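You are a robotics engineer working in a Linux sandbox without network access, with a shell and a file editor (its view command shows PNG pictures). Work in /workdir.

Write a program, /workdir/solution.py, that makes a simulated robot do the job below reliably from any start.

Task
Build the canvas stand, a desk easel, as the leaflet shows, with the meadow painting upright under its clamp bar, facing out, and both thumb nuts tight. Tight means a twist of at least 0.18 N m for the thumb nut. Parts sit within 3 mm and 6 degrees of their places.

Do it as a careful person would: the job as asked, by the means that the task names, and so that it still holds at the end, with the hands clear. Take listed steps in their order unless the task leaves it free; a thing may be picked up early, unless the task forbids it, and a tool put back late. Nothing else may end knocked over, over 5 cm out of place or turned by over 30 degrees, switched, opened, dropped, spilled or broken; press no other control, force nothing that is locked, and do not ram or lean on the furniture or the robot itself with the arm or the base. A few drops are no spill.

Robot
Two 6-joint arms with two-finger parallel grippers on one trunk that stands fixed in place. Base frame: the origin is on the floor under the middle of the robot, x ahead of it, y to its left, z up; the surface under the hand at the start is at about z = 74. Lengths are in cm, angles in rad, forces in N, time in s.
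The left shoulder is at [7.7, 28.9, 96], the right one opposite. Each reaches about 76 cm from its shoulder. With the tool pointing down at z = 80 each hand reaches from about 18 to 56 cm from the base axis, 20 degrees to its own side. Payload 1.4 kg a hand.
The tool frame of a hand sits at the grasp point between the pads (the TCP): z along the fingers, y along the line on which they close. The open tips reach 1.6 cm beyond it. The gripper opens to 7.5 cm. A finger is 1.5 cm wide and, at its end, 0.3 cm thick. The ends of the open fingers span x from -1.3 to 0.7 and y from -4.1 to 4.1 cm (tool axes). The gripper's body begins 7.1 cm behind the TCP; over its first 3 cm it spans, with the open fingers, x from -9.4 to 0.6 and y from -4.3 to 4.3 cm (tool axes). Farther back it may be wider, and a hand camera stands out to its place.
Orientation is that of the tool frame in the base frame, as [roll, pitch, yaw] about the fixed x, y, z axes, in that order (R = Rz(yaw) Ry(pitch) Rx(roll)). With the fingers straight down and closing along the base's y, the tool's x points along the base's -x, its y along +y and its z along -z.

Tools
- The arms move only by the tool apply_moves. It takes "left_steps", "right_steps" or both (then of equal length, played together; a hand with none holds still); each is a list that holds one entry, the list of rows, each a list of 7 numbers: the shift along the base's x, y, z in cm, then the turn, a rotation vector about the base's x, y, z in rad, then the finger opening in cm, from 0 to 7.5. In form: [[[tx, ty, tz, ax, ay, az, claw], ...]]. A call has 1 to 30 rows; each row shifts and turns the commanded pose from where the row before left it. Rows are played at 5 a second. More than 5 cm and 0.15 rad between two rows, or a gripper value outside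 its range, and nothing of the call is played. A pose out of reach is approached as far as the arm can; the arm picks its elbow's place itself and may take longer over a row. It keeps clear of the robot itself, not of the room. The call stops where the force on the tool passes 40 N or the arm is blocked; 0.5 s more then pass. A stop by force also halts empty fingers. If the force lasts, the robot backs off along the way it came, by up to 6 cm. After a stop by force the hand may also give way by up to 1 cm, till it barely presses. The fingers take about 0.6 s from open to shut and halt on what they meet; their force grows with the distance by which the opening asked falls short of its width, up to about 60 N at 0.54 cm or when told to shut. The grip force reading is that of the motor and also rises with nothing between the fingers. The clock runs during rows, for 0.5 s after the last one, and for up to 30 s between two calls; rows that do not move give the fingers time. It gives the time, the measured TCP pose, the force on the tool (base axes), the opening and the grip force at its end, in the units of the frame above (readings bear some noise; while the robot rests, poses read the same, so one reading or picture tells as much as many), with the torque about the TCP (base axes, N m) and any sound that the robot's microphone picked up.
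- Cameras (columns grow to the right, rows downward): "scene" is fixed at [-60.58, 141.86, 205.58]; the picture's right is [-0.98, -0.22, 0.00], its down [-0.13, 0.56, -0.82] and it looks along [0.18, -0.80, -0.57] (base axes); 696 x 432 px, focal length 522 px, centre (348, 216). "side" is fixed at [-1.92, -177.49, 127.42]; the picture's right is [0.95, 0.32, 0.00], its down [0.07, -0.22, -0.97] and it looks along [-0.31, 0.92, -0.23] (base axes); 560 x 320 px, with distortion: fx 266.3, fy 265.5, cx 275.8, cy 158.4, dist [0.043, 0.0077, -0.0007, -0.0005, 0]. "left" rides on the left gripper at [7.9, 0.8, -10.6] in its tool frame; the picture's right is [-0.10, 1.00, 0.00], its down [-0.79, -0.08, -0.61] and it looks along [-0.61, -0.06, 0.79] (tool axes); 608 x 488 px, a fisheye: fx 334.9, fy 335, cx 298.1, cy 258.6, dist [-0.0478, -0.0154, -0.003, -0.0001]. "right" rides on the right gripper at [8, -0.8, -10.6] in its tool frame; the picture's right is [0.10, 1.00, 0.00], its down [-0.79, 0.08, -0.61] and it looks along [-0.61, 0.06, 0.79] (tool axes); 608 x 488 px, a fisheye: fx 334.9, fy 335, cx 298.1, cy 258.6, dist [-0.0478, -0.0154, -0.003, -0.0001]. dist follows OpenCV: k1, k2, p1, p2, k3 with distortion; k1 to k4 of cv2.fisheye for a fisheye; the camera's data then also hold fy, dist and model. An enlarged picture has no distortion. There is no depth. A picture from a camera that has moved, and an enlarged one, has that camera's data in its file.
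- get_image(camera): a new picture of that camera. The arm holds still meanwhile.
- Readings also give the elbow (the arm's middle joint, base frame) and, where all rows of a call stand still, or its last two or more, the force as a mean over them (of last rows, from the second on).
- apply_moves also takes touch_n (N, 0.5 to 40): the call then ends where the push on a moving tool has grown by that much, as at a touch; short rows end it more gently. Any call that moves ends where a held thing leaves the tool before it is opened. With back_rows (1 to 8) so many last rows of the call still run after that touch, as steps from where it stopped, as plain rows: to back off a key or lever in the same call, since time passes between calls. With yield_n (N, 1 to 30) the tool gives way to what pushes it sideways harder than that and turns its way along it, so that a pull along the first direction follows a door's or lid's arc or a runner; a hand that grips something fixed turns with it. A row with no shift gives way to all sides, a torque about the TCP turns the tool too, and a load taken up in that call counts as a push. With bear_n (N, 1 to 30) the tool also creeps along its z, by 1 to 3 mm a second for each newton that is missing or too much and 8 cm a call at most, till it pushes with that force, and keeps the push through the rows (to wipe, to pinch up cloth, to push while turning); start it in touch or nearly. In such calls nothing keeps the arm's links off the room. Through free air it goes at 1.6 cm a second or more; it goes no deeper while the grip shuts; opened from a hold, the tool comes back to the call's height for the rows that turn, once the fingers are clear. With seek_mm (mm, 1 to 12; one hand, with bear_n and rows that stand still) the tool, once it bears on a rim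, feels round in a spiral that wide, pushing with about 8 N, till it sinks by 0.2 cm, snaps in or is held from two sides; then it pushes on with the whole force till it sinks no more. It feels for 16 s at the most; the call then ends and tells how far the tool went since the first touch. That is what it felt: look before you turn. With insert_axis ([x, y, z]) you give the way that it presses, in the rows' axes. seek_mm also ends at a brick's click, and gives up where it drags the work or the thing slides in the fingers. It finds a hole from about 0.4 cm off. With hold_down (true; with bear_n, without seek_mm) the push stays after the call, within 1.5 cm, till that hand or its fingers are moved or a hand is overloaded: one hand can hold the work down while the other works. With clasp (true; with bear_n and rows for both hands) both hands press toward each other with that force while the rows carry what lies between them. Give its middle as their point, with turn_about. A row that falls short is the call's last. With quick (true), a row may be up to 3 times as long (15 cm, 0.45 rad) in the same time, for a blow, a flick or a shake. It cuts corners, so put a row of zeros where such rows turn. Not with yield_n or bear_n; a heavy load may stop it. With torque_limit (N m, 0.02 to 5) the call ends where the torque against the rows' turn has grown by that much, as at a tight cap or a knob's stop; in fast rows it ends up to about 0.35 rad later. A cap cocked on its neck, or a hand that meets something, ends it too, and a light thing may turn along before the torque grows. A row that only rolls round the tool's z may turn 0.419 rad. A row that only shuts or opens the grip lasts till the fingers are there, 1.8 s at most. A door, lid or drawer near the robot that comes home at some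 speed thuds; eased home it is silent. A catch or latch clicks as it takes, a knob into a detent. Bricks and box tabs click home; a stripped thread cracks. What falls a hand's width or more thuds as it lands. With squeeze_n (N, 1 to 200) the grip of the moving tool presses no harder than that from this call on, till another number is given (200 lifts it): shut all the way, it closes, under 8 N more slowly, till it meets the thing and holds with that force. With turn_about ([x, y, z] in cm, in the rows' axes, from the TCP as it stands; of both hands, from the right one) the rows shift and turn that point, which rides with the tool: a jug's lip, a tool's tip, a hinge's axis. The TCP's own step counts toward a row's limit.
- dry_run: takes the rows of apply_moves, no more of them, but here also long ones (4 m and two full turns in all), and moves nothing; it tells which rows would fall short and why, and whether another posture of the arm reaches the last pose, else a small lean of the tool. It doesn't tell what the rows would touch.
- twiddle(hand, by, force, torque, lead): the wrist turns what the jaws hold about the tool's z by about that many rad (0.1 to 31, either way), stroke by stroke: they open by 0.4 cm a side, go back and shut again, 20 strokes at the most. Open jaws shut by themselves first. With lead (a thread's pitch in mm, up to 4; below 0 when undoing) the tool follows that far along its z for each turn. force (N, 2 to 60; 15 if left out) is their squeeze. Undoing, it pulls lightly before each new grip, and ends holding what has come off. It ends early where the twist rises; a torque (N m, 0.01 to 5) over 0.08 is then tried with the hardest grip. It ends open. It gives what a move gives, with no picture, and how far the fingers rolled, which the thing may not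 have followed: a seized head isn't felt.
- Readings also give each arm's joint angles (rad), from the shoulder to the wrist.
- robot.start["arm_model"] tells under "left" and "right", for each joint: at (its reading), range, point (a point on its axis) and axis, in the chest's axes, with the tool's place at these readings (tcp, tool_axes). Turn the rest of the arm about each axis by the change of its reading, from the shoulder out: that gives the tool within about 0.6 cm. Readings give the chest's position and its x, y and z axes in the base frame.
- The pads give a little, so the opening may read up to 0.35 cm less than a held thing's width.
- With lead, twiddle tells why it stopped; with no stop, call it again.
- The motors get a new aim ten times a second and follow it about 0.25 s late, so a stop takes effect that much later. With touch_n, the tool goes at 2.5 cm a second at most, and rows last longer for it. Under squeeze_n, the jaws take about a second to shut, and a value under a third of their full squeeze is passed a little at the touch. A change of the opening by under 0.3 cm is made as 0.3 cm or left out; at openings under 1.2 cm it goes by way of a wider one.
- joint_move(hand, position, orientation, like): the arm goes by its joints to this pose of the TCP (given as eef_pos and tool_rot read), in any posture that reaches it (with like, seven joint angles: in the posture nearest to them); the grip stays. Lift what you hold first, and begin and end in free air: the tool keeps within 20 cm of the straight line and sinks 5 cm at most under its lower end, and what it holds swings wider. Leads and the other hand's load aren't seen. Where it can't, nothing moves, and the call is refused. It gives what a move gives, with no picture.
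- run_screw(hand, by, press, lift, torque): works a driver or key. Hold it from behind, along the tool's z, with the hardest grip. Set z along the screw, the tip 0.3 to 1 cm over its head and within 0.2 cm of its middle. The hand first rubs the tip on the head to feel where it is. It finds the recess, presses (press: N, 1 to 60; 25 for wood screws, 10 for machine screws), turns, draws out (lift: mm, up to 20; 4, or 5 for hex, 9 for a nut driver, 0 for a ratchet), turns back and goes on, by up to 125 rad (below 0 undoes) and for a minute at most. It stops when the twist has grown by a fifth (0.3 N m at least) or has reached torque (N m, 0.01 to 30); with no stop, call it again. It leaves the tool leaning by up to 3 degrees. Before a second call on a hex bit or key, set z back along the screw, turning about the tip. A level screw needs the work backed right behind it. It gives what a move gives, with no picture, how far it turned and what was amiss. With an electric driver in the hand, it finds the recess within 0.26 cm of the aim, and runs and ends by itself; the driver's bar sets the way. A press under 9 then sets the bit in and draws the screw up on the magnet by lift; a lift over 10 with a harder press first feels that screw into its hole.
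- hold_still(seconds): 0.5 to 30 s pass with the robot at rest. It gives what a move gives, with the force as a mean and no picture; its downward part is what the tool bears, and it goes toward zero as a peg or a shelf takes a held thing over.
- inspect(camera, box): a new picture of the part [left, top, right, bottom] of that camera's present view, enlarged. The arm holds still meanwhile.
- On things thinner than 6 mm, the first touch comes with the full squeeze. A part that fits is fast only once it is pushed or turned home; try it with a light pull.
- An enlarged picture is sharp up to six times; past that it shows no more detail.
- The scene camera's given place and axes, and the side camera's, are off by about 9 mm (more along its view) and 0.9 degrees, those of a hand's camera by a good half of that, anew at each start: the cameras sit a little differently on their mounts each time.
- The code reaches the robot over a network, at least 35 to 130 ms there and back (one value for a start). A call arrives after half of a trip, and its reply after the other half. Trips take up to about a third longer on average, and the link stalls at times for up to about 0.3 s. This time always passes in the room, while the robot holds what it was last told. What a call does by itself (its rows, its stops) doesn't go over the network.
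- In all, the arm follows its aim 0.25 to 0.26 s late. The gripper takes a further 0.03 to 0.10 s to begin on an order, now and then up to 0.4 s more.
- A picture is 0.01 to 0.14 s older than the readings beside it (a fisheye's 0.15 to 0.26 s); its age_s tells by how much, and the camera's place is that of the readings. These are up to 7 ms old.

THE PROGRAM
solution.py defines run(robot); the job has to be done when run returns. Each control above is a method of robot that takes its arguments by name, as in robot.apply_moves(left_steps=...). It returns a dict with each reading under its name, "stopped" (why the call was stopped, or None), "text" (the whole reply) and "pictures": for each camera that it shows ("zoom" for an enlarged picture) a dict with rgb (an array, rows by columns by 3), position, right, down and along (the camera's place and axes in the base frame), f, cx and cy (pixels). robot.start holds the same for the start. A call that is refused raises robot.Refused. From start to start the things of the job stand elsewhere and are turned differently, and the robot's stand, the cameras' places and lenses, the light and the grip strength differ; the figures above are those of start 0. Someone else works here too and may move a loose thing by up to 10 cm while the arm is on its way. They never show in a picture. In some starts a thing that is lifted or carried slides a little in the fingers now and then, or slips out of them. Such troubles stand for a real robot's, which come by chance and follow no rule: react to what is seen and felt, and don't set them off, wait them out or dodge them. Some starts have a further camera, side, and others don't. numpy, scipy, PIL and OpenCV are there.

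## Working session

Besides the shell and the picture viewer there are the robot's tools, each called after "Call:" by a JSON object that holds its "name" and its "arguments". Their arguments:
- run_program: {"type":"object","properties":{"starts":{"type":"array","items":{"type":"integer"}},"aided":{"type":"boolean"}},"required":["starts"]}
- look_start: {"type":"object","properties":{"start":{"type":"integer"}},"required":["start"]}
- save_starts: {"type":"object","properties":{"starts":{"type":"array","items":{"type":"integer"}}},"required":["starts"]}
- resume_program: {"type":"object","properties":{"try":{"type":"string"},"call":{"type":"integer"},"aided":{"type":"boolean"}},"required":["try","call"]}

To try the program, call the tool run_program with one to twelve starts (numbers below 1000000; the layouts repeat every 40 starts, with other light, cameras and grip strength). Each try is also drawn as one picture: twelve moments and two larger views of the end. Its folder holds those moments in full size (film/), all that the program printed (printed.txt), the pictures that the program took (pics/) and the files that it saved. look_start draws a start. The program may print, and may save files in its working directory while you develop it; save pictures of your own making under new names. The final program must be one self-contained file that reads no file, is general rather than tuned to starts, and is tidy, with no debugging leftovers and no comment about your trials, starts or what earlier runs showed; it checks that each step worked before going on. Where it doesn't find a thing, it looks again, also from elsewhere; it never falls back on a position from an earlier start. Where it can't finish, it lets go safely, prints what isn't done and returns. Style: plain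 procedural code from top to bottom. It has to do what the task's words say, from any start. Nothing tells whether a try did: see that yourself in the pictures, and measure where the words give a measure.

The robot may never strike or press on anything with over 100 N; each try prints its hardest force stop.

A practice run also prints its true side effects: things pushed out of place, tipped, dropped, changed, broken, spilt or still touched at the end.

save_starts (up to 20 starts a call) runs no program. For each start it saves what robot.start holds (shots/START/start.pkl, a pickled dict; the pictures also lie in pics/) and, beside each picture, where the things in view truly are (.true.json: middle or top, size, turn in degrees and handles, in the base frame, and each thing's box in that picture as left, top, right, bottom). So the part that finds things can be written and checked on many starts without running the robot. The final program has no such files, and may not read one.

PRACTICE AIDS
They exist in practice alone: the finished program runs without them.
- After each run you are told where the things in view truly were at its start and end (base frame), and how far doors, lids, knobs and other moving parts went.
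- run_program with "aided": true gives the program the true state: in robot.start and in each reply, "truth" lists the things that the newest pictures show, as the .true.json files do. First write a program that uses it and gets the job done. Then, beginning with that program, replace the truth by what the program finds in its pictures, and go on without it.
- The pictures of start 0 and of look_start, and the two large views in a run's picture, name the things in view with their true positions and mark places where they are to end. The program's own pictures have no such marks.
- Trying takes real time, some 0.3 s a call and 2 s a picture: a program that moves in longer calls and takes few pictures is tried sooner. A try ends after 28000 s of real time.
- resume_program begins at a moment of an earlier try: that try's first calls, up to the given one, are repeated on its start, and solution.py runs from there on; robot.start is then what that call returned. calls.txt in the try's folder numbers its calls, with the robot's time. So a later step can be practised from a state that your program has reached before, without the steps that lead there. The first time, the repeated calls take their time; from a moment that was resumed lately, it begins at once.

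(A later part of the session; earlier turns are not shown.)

View /workdir/tmp/m0.png

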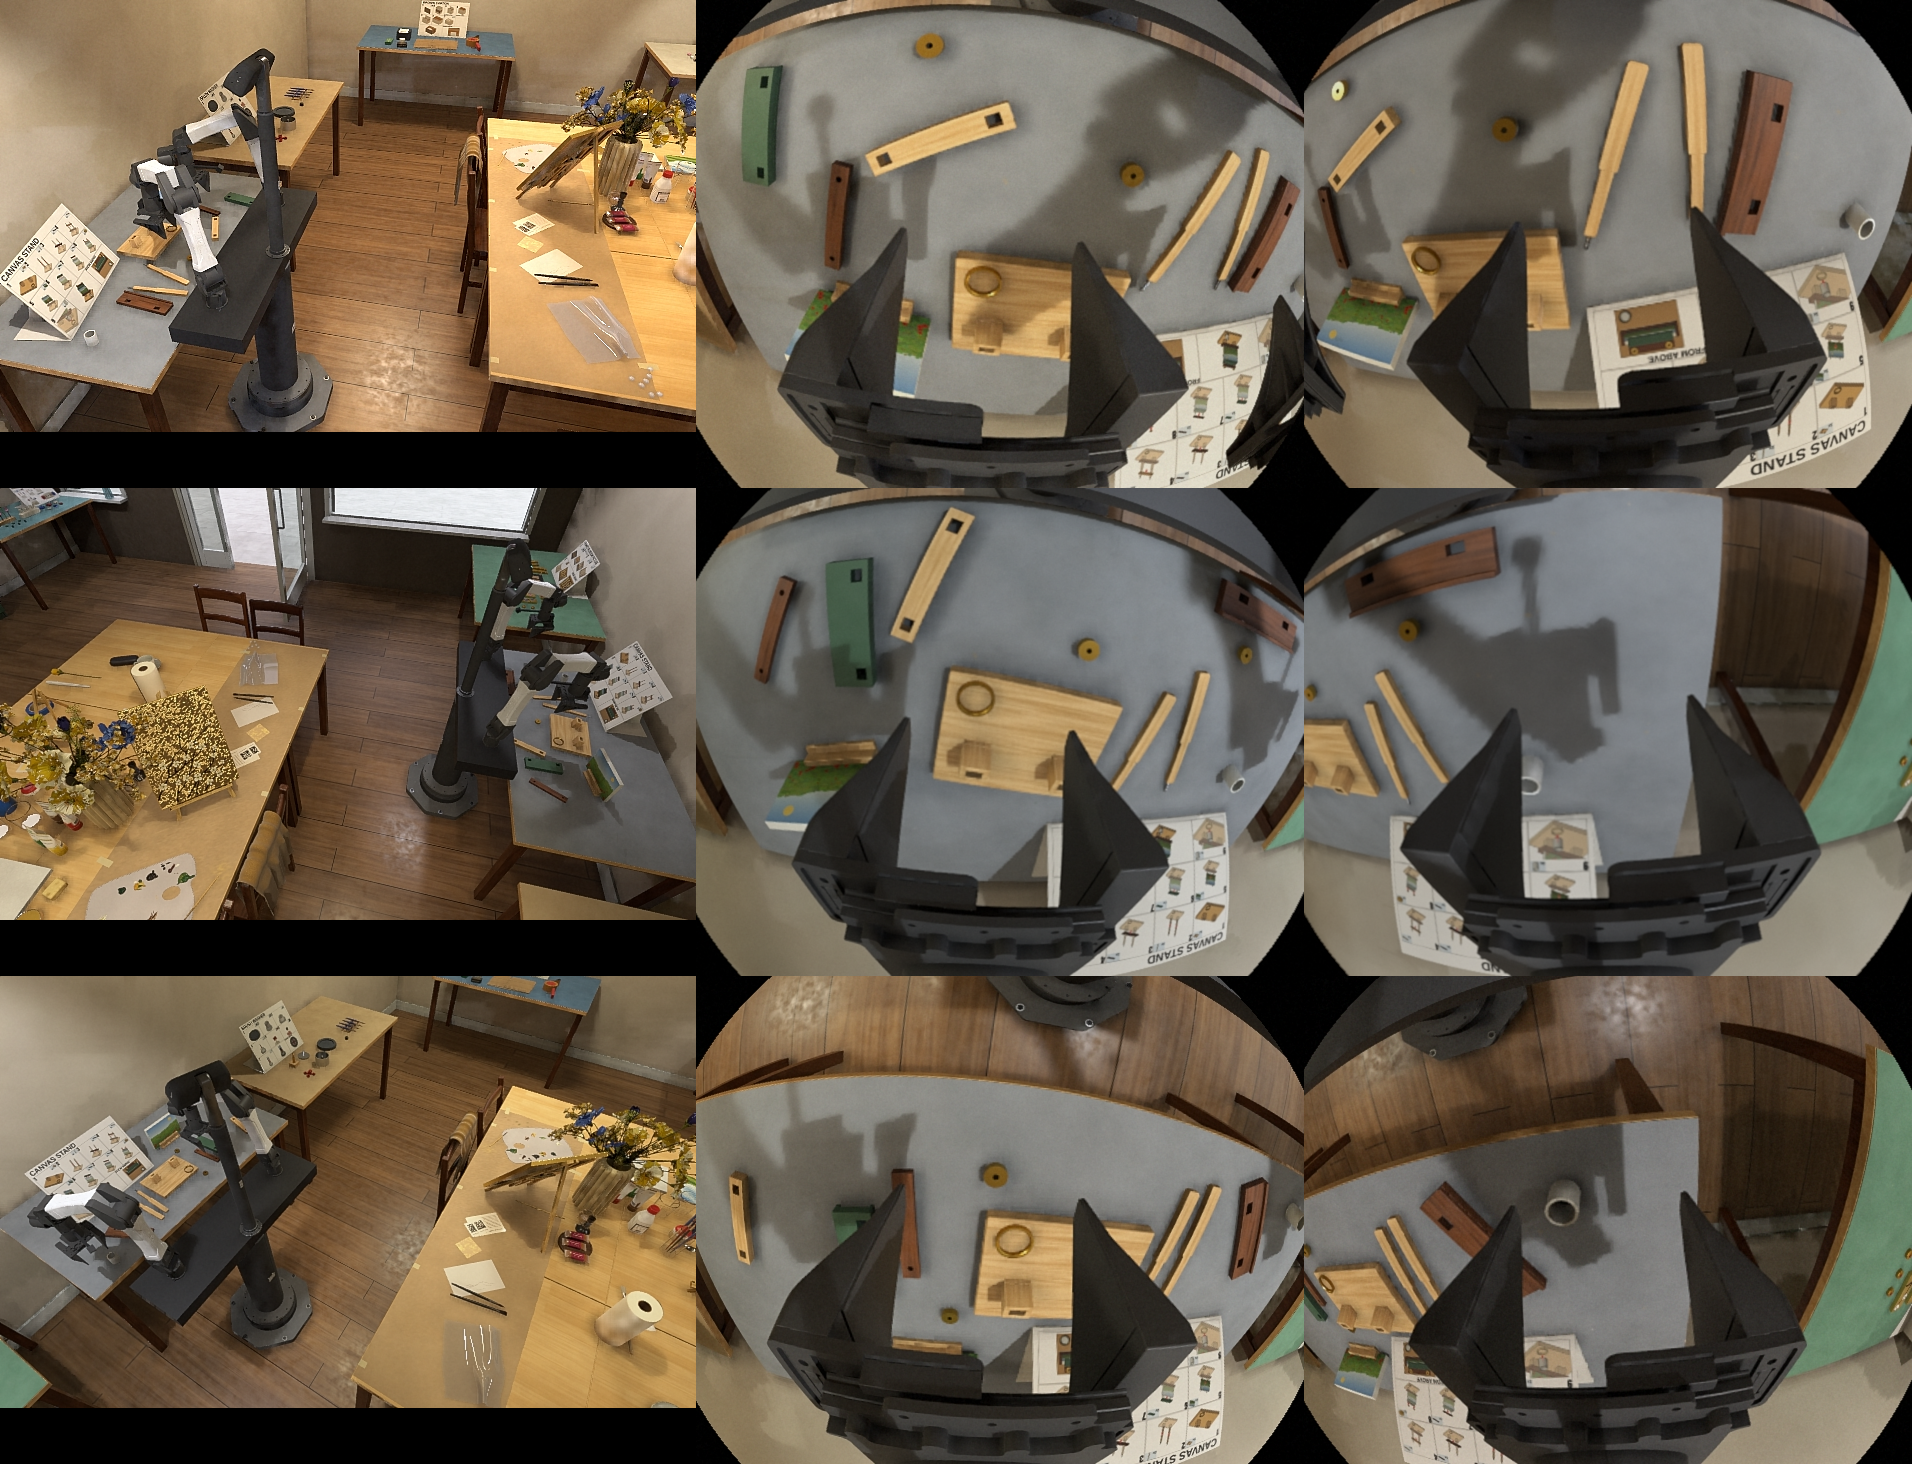

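View /workdir/tmp/m1.png

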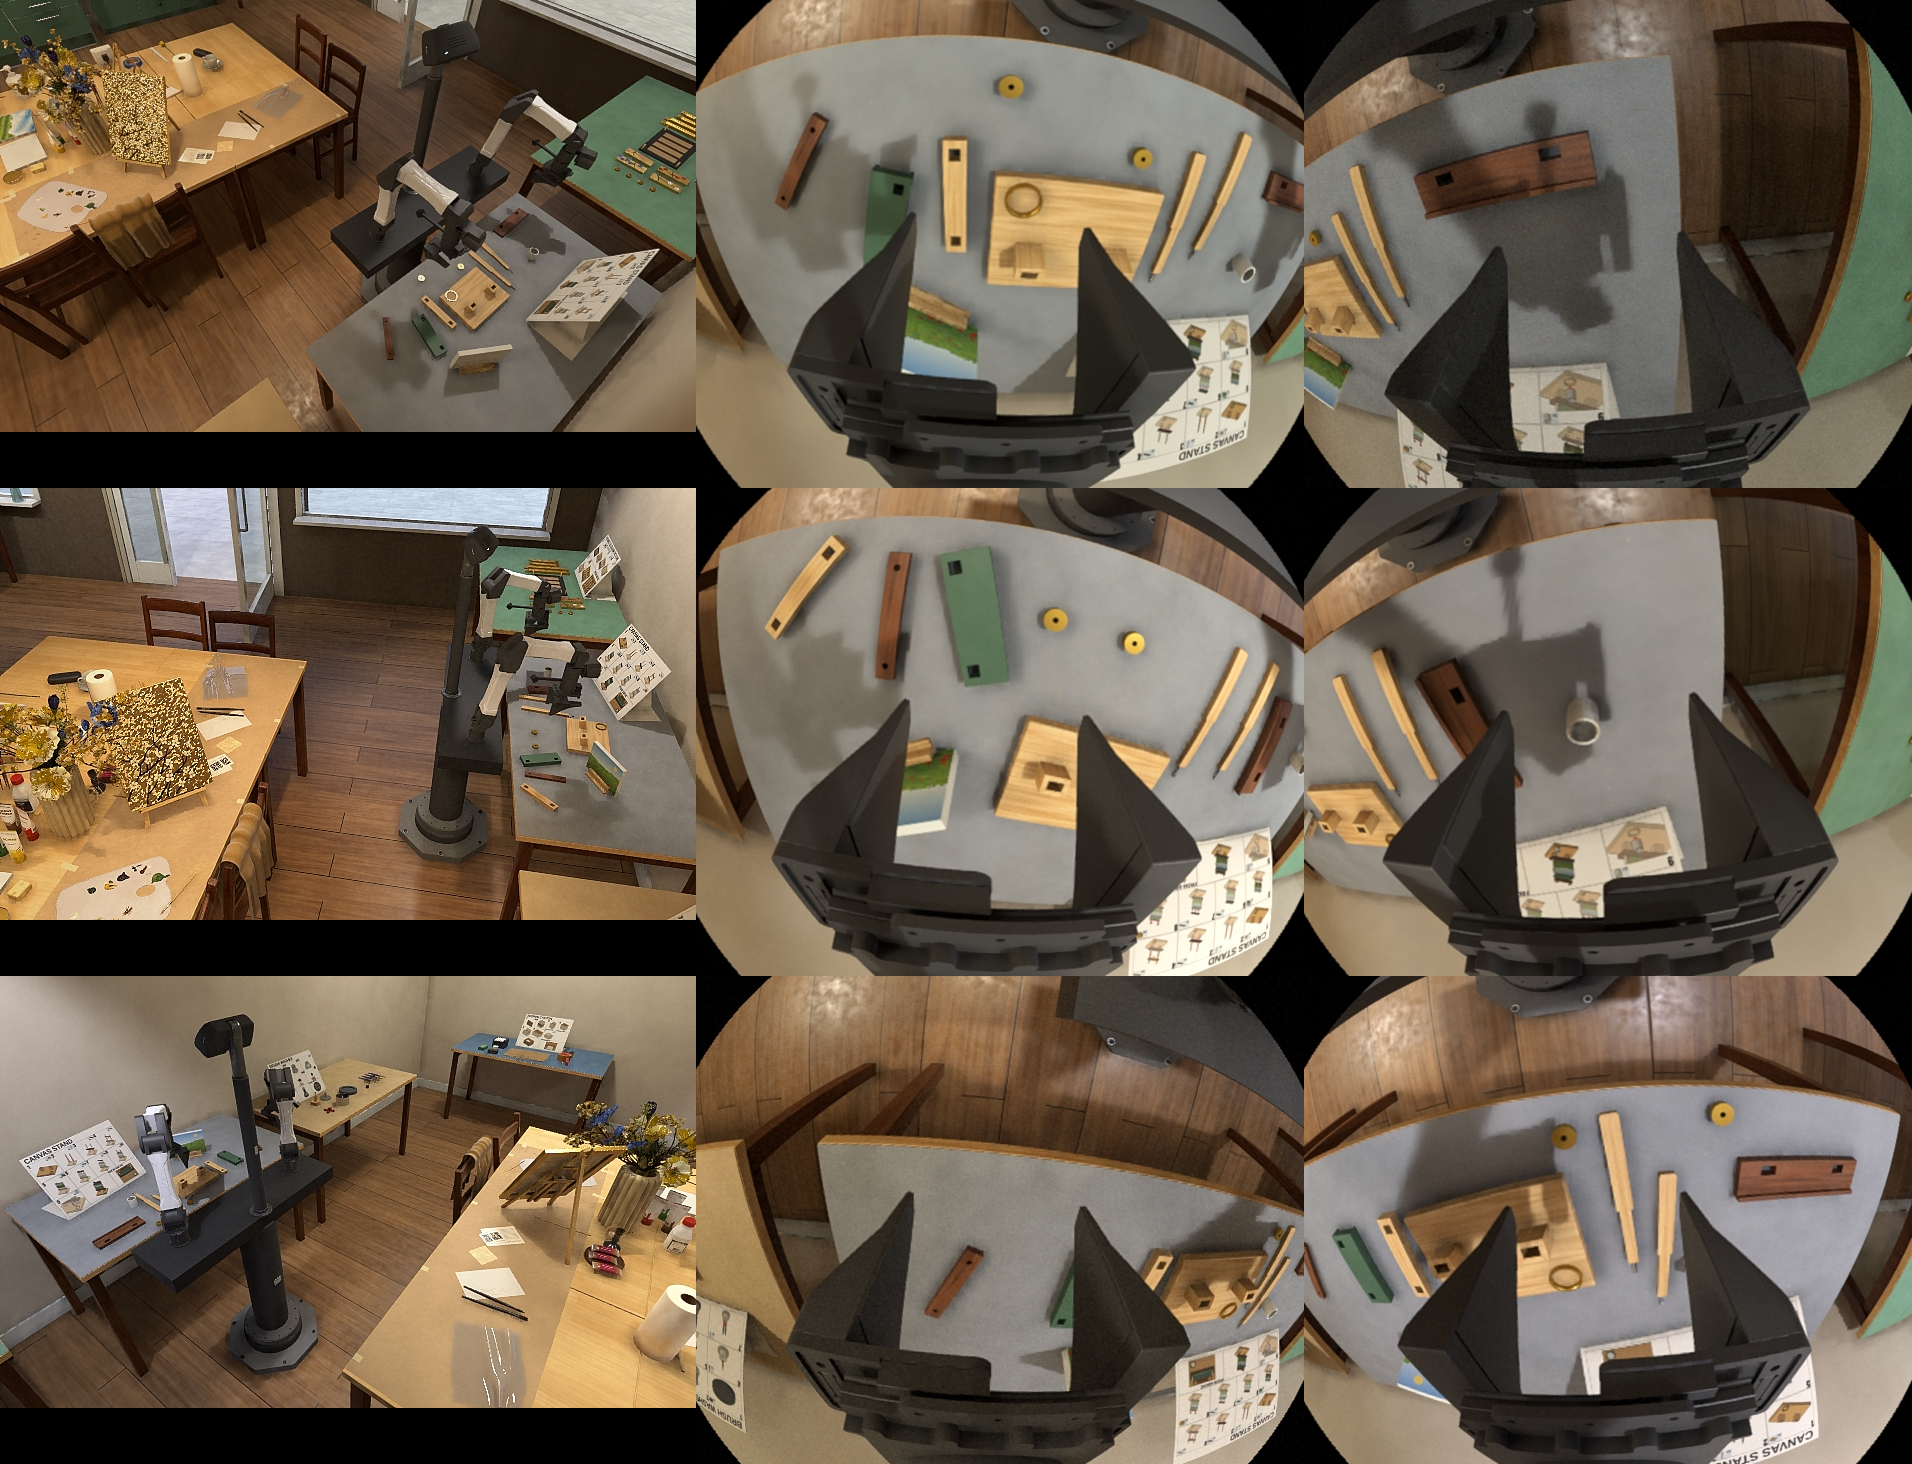

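```bash
cd /workdir; cat > solution.py <<'EOF'
import numpy as np, cv2, time, pickle
from scipy.spatial.transform import Rotation as Ro

def run(robot):
    s=robot.start
    print(s['text'])
    # tilt left tool forward
    rows=[[0,1.5,0.8,0,-0.085,0,7.5]]*11
    r=robot.apply_moves(left_steps=[rows])
    print(r['text']); print(r.keys(), r['pictures'].keys())
    r=robot.get_image(camera='left')
    print(r['text']); print({k:v for k,v in r['pictures']['left'].items() if k!='rgb'})
    for b in [[150,0,450,240],[100,60,300,220],[250,60,450,220],[100,160,300,320],[250,160,450,320],[200,230,400,390]]:
        r=robot.inspect(camera='left',box=b)
        print(r['text']); print({k:(v if k!='rgb' else v.shape) for k,v in r['pictures']['zoom'].items()})
EOF
```

```text
(no output)
```

Call:
{"name": "run_program", "arguments": {"starts": [0], "aided": true}}

```text
start 0: the program ran to its end; ended at 3 s after 8 calls; force stops 0; side effects: none; picture: runs/003_start0/film.png
truly, at the start (base frame, cm): easel base middle [54.0, -8.5, 77.2], turned -92.0 degrees; easel upright middle [38.0, 9.1, 74.6], turned -107.0 degrees; easel upright middle [36.2, 18.5, 74.6], turned -86.0 degrees; easel ledge middle [37.1, 25.5, 75.0], turned -5.0 degrees; back rail middle [31.3, -21.7, 74.9], turned -67.0 degrees; clamp bar middle [28.9, -45.2, 75.0], turned -11.0 degrees; head rail middle [42.2, -34.9, 74.6], turned -15.0 degrees; poppy meadow painting middle [56.7, -31.8, 81.3], turned -100.0 degrees; small brush cup middle [44.5, 45.2, 76.1], turned 178.0 degrees; thumb nut middle [32.8, -1.1, 74.7], turned -120.0 degrees; thumb nut middle [21.7, -22.9, 74.7], turned -69.0 degrees; canvas rest middle [56.7, -31.8, 75.4], turned -100.0 degrees; leaflet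 middle [65.3, 27.4, 87.3], turned -79.0 degrees
truly, at the end (base frame, cm): easel base middle [54.0, -8.5, 77.2], turned -92.0 degrees; easel upright middle [38.0, 9.1, 74.6], turned -107.0 degrees; easel upright middle [36.2, 18.5, 74.6], turned -86.0 degrees; easel ledge middle [37.1, 25.5, 75.0], turned -5.0 degrees; back rail middle [31.3, -21.7, 74.9], turned -67.0 degrees; clamp bar middle [28.9, -45.2, 75.0], turned -11.0 degrees; head rail middle [42.2, -34.9, 74.6], turned -15.0 degrees; poppy meadow painting middle [56.7, -31.8, 81.3], turned -100.0 degrees; small brush cup middle [44.5, 45.2, 76.1], turned 178.0 degrees; thumb nut middle [32.8, -1.1, 74.7], turned -120.0 degrees; thumb nut middle [21.7, -22.9, 74.7], turned -69.0 degrees; canvas rest middle [56.7, -31.8, 75.4], turned -100.0 degrees; leaflet middle [65.3, 27.4, 87.3], turned -79.0 degrees
'left_ft_force', 'left_wrist_torque', 'left_grip_width', 'left_grasp_force', 'left_joint angles', 'left_elbow', 'right_eef_pos', 'right_tool_rot', 'right_ft_force', 'right_wrist_torque', 'right_grip_width', 'right_grasp_force', 'right_joint angles', 'right_elbow', "left joints allow a turn about the tool's z of", 'chest position', 'chest axes', 'truth', 'pictures']) dict_keys([])
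taken
{'position': array([ 18.99,  26.53, 105.17]), 'right': array([0.0527, 0.9947, 0.0879]), 'down': array([-0.0283, -0.0866,  0.9958]), 'along': array([ 0.9982, -0.0551,  0.0236]), 'f': 334.9, 'cx': 298.1, 'cy': 258.6, 'fy': 335.0, 'dist': array([-0.0478, -0.0154, -0.003 , -0.0001]), 'model': 'fisheye', 'age_s': 0.176}
1.30 times; it has an f, cx and cy of its own
{'position': array([ 18.99,  26.53, 105.17]), 'right': array([0.0525, 0.9947, 0.088 ]), 'down': array([-0.0283, -0.0866,  0.9958]), 'along': array([ 0.9982, -0.0549,  0.0236]), 'f': 436.0, 'cx': 298.6, 'cy': 579.0, 'age_s': 0.169, 'rgb': (608, 608, 3)}
2.11 times; it has an f, cx and cy of its own
{'position': array([ 18.99,  26.53, 105.17]), 'right': array([0.0524, 0.9947, 0.088 ]), 'down': array([-0.0283, -0.0866,  0.9958]), 'along': array([ 0.9982, -0.0548,  0.0236]), 'f': 707.3, 'cx': 603.1, 'cy': 647.1, 'age_s': 0.163, 'rgb': (608, 608, 3)}
2.38 times; it has an f, cx and cy of its own
{'position': array([ 18.99,  26.53, 105.17]), 'right': array([0.0524, 0.9947, 0.088 ]), 'down': array([-0.0283, -0.0866,  0.9958]), 'along': array([ 0.9982, -0.0547,  0.0236]), 'f': 797.7, 'cx': 134.9, 'cy': 659.5, 'age_s': 0.176, 'rgb': (608, 608, 3)}
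2.50 times; it has an f, cx and cy of its own
{'position': array([ 18.99,  26.53, 105.17]), 'right': array([0.0524, 0.9947, 0.088 ]), 'down': array([-0.0283, -0.0866,  0.9958]), 'along': array([ 0.9982, -0.0547,  0.0236]), 'f': 836.4, 'cx': 602.9, 'cy': 363.0, 'age_s': 0.169, 'rgb': (608, 608, 3)}
2.74 times; it has an f, cx and cy of its own
{'position': array([ 18.99,  26.53, 105.17]), 'right': array([0.0524, 0.9947, 0.088 ]), 'down': array([-0.0283, -0.0866,  0.9958]), 'along': array([ 0.9982, -0.0547,  0.0236]), 'f': 916.4, 'cx': 137.0, 'cy': 363.8, 'age_s': 0.162, 'rgb': (608, 608, 3)}
2.75 times; it has an f, cx and cy of its own
{'position': array([ 18.99,  26.53, 105.17]), 'right': array([0.0524, 0.9947, 0.088 ]), 'down': array([-0.0283, -0.0866,  0.9958]), 'along': array([ 0.9982, -0.0547,  0.0236]), 'f': 920.1, 'cx': 297.4, 'cy': 144.7, 'age_s': 0.165, 'rgb': (608, 608, 3)}
```

```bash
cd /workdir; ls -R runs/003_start0 | head -60; cat runs/003_start0/calls.txt; sed -n 15,45p runs/003_start0/printed.txt
```

```text
runs/003_start0:
calls.txt
film
film.png
pics
printed.txt
solution.py

runs/003_start0/film:
00_0s.png
01_0s.png
02_0s.png
03_0s.png
04_0s.png
05_0s.png
06_3s.png
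07_3s.png
08_3s.png
09_3s.png
10_3s.png
11_3s.png

runs/003_start0/pics:
000_left.json
000_left.png
000_right.json
000_right.png
000_scene.json
000_scene.png
000_side.json
000_side.png
002_left.json
002_left.png
003_zoom.json
003_zoom.png
004_zoom.json
004_zoom.png
005_zoom.json
005_zoom.png
006_zoom.json
006_zoom.png
007_zoom.json
007_zoom.png
008_zoom.json
008_zoom.png
1 2.8 s apply_moves
2 2.8 s get_image
3 2.9 s inspect
4 3.0 s inspect
5 3.0 s inspect
6 3.1 s inspect
7 3.2 s inspect
8 3.2 s inspect
right_grasp_force: 0.0
right_joint angles: [0.49, 0.188, 0.0, 1.676, 1.272, 1.564, 0.487]
right_elbow: [12.1, -26.69, 121.9]
chest position: [0.01, -0.0, 96.01]
chest axes: [[1.0, 0.0, 0.0], [0.0, 1.0, 0.0], [0.0, 0.0, 1.0]]
clock: 2.8
left_eef_pos: [32.24, 25.96, 105.28]
left_tool_rot: [3.124, 0.937, 3.131]
left_ft_force: [0.4, 0.4, 1.5]
left_wrist_torque: [0.01, 0.04, 0.04]
left_grip_width: 7.5
left_grasp_force: 0.0
left_joint angles: [0.269, -0.665, 0.0, 2.222, 0.667, 1.796, 0.155]
left_elbow: [-7.79, 33.8, 116.79]
right_eef_pos: [29.98, -14.73, 96.55]
right_tool_rot: [3.133, 0.0, -3.136]
right_ft_force: [-0.6, 0.0, -0.1]
right_wrist_torque: [-0.01, -0.02, 0.0]
right_grip_width: 7.5
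right_grasp_force: 0.1
right_joint angles: [0.49, 0.188, 0.0, 1.676, 1.272, 1.564, 0.487]
right_elbow: [12.1, -26.69, 121.9]
left joints allow a turn about the tool's z of: [2.269, -1.92]
chest position: [0.01, -0.0, 96.01]
chest axes: [[1.0, 0.0, 0.0], [0.0, 1.0, 0.0], [0.0, 0.0, 1.0]]
dict_keys(['stopped', 'text', 'clock', 'left_eef_pos', 'left_tool_rot', 'left_ft_force', 'left_wrist_torque', 'left_grip_width', 'left_grasp_force', 'left_joint angles', 'left_elbow', 'right_eef_pos', 'right_tool_rot', 'right_ft_force', 'right_wrist_torque', 'right_grip_width', 'right_grasp_force', 'right_joint angles', 'right_elbow', "left joints allow a turn about the tool's z of", 'chest position', 'chest axes', 'truth', 'pictures']) dict_keys([])
taken
{'position': array([ 18.99,  26.53, 105.17]), 'right': array([0.0527, 0.9947, 0.0879]), 'down': array([-0.0283, -0.0866,  0.9958]), 'along': array([ 0.9982, -0.0551,  0.0236]), 'f': 334.9, 'cx': 298.1, 'cy': 258.6, 'fy': 335.0, 'dist': array([-0.0478, -0.0154, -0.003 , -0.0001]), 'model': 'fisheye', 'age_s': 0.176}
1.30 times; it has an f, cx and cy of its own
{'position': array([ 18.99,  26.53, 105.17]), 'right': array([0.0525, 0.9947, 0.088 ]), 'down': array([-0.0283, -0.0866,  0.9958]), 'along': array([ 0.9982, -0.0549,  0.0236]), 'f': 436.0, 'cx': 298.6, 'cy': 579.0, 'age_s': 0.169, 'rgb': (608, 608, 3)}
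2.11 times; it has an f, cx and cy of its own
```

View /workdir/runs/003_start0/film.png

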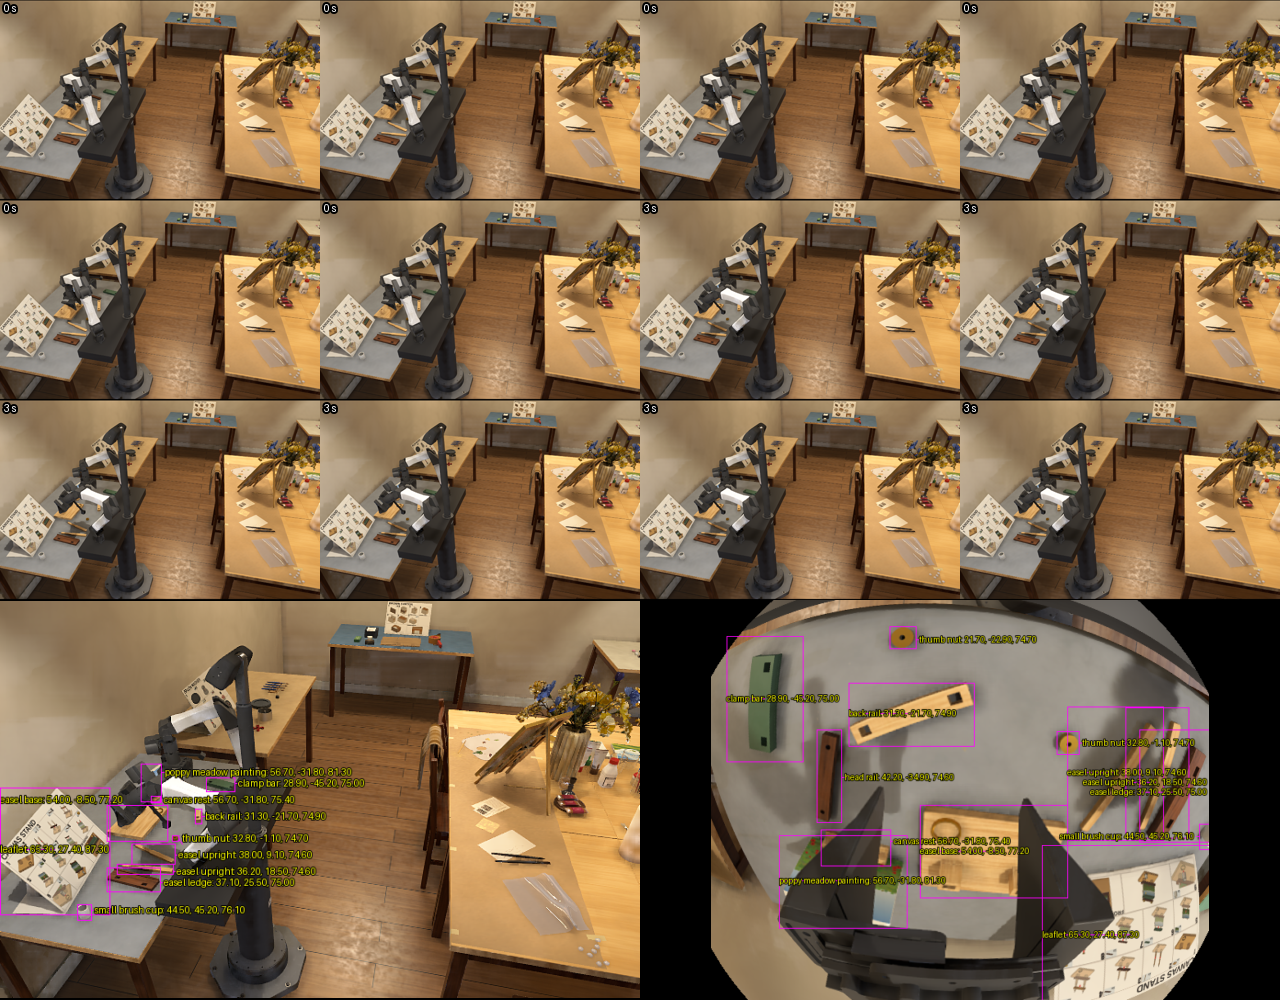

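```bash
cd /workdir; python3 -c "
import cv2,numpy as np
d='runs/003_start0/pics/'
I=[cv2.imread(d+f'00{i}_zoom.png')[::-1,::-1] for i in (5,4,3)]
cv2.imwrite('tmp/a.png',np.hstack(I))
"
```

```text
(no output)
```

View /workdir/tmp/a.png

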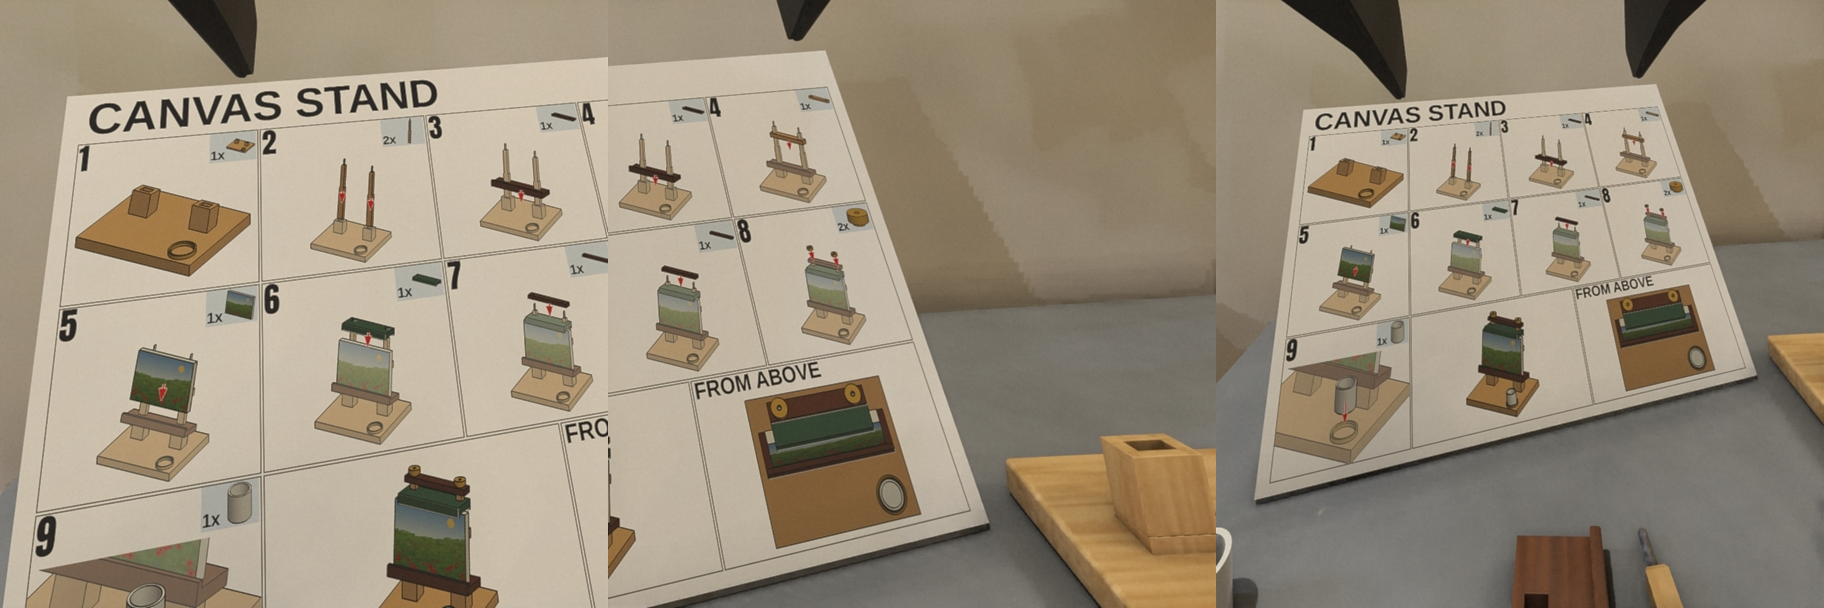

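```bash
cd /workdir; mkdir -p dev; cat > dev/base.py <<'EOF'
import numpy as np, cv2, time, pickle
from scipy.spatial.transform import Rotation as Ro

def rot(v): return Ro.from_rotvec(np.asarray(v,float)).as_matrix()
def pose_of(r,h):
    return np.array(r[h+'_eef_pos'],float), Ro.from_euler('xyz',r[h+'_tool_rot']).as_matrix()
DOWN=np.diag([-1.,1,-1])
class Rig:
    def __init__(s,robot):
        s.robot=robot; s.last=robot.start
        s.cmd={h:pose_of(robot.start,h) for h in ('left','right')}
        s.claw={h:7.5 for h in ('left','right')}
    def go(s,h,p,R,claw=None,step=3.0,astep=0.12,rest=0,**kw):
        p0,R0=s.cmd[h]
        if claw is not None: s.claw[h]=claw
        d=np.asarray(p,float)-p0; w=Ro.from_matrix(R@R0.T).as_rotvec()
        n=max(1,int(np.ceil(max(np.linalg.norm(d)/step,np.linalg.norm(w)/astep))))
        rows=[list(d/n)+list(w/n)+[s.claw[h]]]*n+[[0]*6+[s.claw[h]]]*rest
        for i in range(0,len(rows),30):
            r=s.robot.apply_moves(**{h+'_steps':[[[float(x) for x in q] for q in rows[i:i+30]]]},**kw)
            s.last=r
            if r['stopped']: print('STOP',r['stopped']); break
        s.cmd[h]=(np.asarray(p,float),R)
        return r
def project(c,P):
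    P=np.atleast_2d(P)-c['position']
    x,y,z=P@c['right'],P@c['down'],P@c['along']
    if c.get('model')=='fisheye':
        r=np.hypot(x,y); th=np.arctan2(r,z); k=c['dist']
        td=th*(1+k[0]*th**2+k[1]*th**4+k[2]*th**6+k[3]*th**8)
        return np.stack([c['f']*td*x/(r+1e-12)+c['cx'],c['fy']*td*y/(r+1e-12)+c['cy']],1)
    return np.stack([c['f']*x/z+c['cx'],c['f']*y/z+c['cy']],1)
def zoom_at(robot,h,c,P,half):
    u,v=project(c,P)[0]
    return robot.inspect(camera=h,box=[int(u-half),int(v-half),int(u+half),int(v+half)])
EOF
cat dev/base.py > solution.py; cat >> solution.py <<'EOF'
def run(robot):
    g=Rig(robot)
    r=g.go('left',[44,27,105],rot([0,-0.9,0])@DOWN)
    print(r['text'])
    c=robot.get_image(camera='left')['pictures']['left']
    for y in (20,85,150):
        for x in (140,210,280,350,420):
            robot.inspect(camera='left',box=[x-45,y-15,x+45,y+75])
EOF
```

```text
(no output)
```

Call:
{"name": "run_program", "arguments": {"starts": [0], "aided": true}}

```text
start 0: the program ran to its end; ended at 3 s after 17 calls; force stops 0; side effects: none; picture: runs/004_start0/film.png
truly, at the start (base frame, cm): easel base middle [54.0, -8.5, 77.2], turned -92.0 degrees; easel upright middle [38.0, 9.1, 74.6], turned -107.0 degrees; easel upright middle [36.2, 18.5, 74.6], turned -86.0 degrees; easel ledge middle [37.1, 25.5, 75.0], turned -5.0 degrees; back rail middle [31.3, -21.7, 74.9], turned -67.0 degrees; clamp bar middle [28.9, -45.2, 75.0], turned -11.0 degrees; head rail middle [42.2, -34.9, 74.6], turned -15.0 degrees; poppy meadow painting middle [56.7, -31.8, 81.3], turned -100.0 degrees; small brush cup middle [44.5, 45.2, 76.1], turned 178.0 degrees; thumb nut middle [32.8, -1.1, 74.7], turned -120.0 degrees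; thumb nut middle [21.7, -22.9, 74.7], turned -69.0 degrees; canvas rest middle [56.7, -31.8, 75.4], turned -100.0 degrees; leaflet middle [65.3, 27.4, 87.3], turned -79.0 degrees
truly, at the end (base frame, cm): easel base middle [54.0, -8.5, 77.2], turned -92.0 degrees; easel upright middle [38.0, 9.1, 74.6], turned -107.0 degrees; easel upright middle [36.2, 18.5, 74.6], turned -86.0 degrees; easel ledge middle [37.1, 25.5, 75.0], turned -5.0 degrees; back rail middle [31.3, -21.7, 74.9], turned -67.0 degrees; clamp bar middle [28.9, -45.2, 75.0], turned -11.0 degrees; head rail middle [42.2, -34.9, 74.6], turned -15.0 degrees; poppy meadow painting middle [56.7, -31.8, 81.3], turned -100.0 degrees; small brush cup middle [44.5, 45.2, 76.1], turned 178.0 degrees; thumb nut middle [32.8, -1.1, 74.7], turned -120.0 degrees; thumb nut middle [21.7, -22.9, 74.7], turned -69.0 degrees; leaflet middle [65.3, 27.4, 87.3], turned -79.0 degrees; canvas rest middle [56.7, -31.8, 75.4], turned -100.0 degrees
clock: 2.3
left_eef_pos: [44.05, 27.25, 104.95]
left_tool_rot: [-3.138, 0.894, -3.136]
left_ft_force: [2.1, 1.3, 1.4]
left_wrist_torque: [-0.01, 0.06, -0.02]
left_grip_width: 7.5
left_grasp_force: 0.0
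left_joint angles: [0.099, -0.188, 0.0, 1.941, 0.499, 1.649, 0.066]
left_elbow: [3.11, 30.3, 121.89]
right_eef_pos: [29.97, -14.73, 96.55]
right_tool_rot: [3.133, 0.0, -3.136]
right_ft_force: [-0.7, -0.1, -0.2]
right_wrist_torque: [-0.01, -0.02, 0.0]
right_grip_width: 7.5
right_grasp_force: 0.1
right_joint angles: [0.49, 0.188, 0.0, 1.676, 1.272, 1.564, 0.487]
right_elbow: [12.1, -26.69, 121.9]
left joints allow a turn about the tool's z of: [2.094, -1.92]
chest position: [0.01, -0.0, 96.01]
chest axes: [[1.0, 0.0, 0.0], [0.0, 1.0, 0.0], [0.0, 0.0, 1.0]]
```

```bash
cd /workdir; cat > dev/mont.py <<'EOF'
import cv2,numpy as np,sys,glob
def mont(files,out,cols=3,flip=False,size=None,label=True):
    I=[]
    for f in files:
        a=cv2.imread(f) if isinstance(f,str) else f.copy()
        if flip: a=a[::-1,::-1].copy()
        if size: 
            s=size/max(a.shape[:2]); a=cv2.resize(a,None,fx=s,fy=s,interpolation=cv2.INTER_AREA if s<1 else cv2.INTER_CUBIC)
        if label and isinstance(f,str): cv2.putText(a,f.split('/')[-1][:-4],(3,14),0,0.5,(255,0,255),1)
        I.append(a)
    H=max(a.shape[0] for a in I);W=max(a.shape[1] for a in I)
    I=[cv2.copyMakeBorder(a,0,H-a.shape[0],0,W-a.shape[1],0) for a in I]
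    while len(I)%cols: I.append(np.zeros_like(I[0]))
    cv2.imwrite(out,np.vstack([np.hstack(I[i:i+cols]) for i in range(0,len(I),cols)]))
if __name__=='__main__':
    run=glob.glob('runs/'+sys.argv[1]+'*')[0]
    cols=int(sys.argv[2]); size=int(sys.argv[3]); flip=sys.argv[4]=='f'
    fs=[]
    for a in sys.argv[5:]:
        if '-' in a:
            i,j=map(int,a.split('-')); 
            for k in range(i,j+1): fs+=sorted(glob.glob(f'{run}/pics/{k:03d}_*.png'))
        else: fs+=sorted(glob.glob(f'{run}/pics/{int(a):03d}_*.png'))
    mont(fs,'tmp/a.png',cols,flip,size)
EOF
python3 dev/mont.py 004 5 400 f 17 16 15 14 13 12 11 10 9 8 7 6 5 4 3
```

```text
(no output)
```

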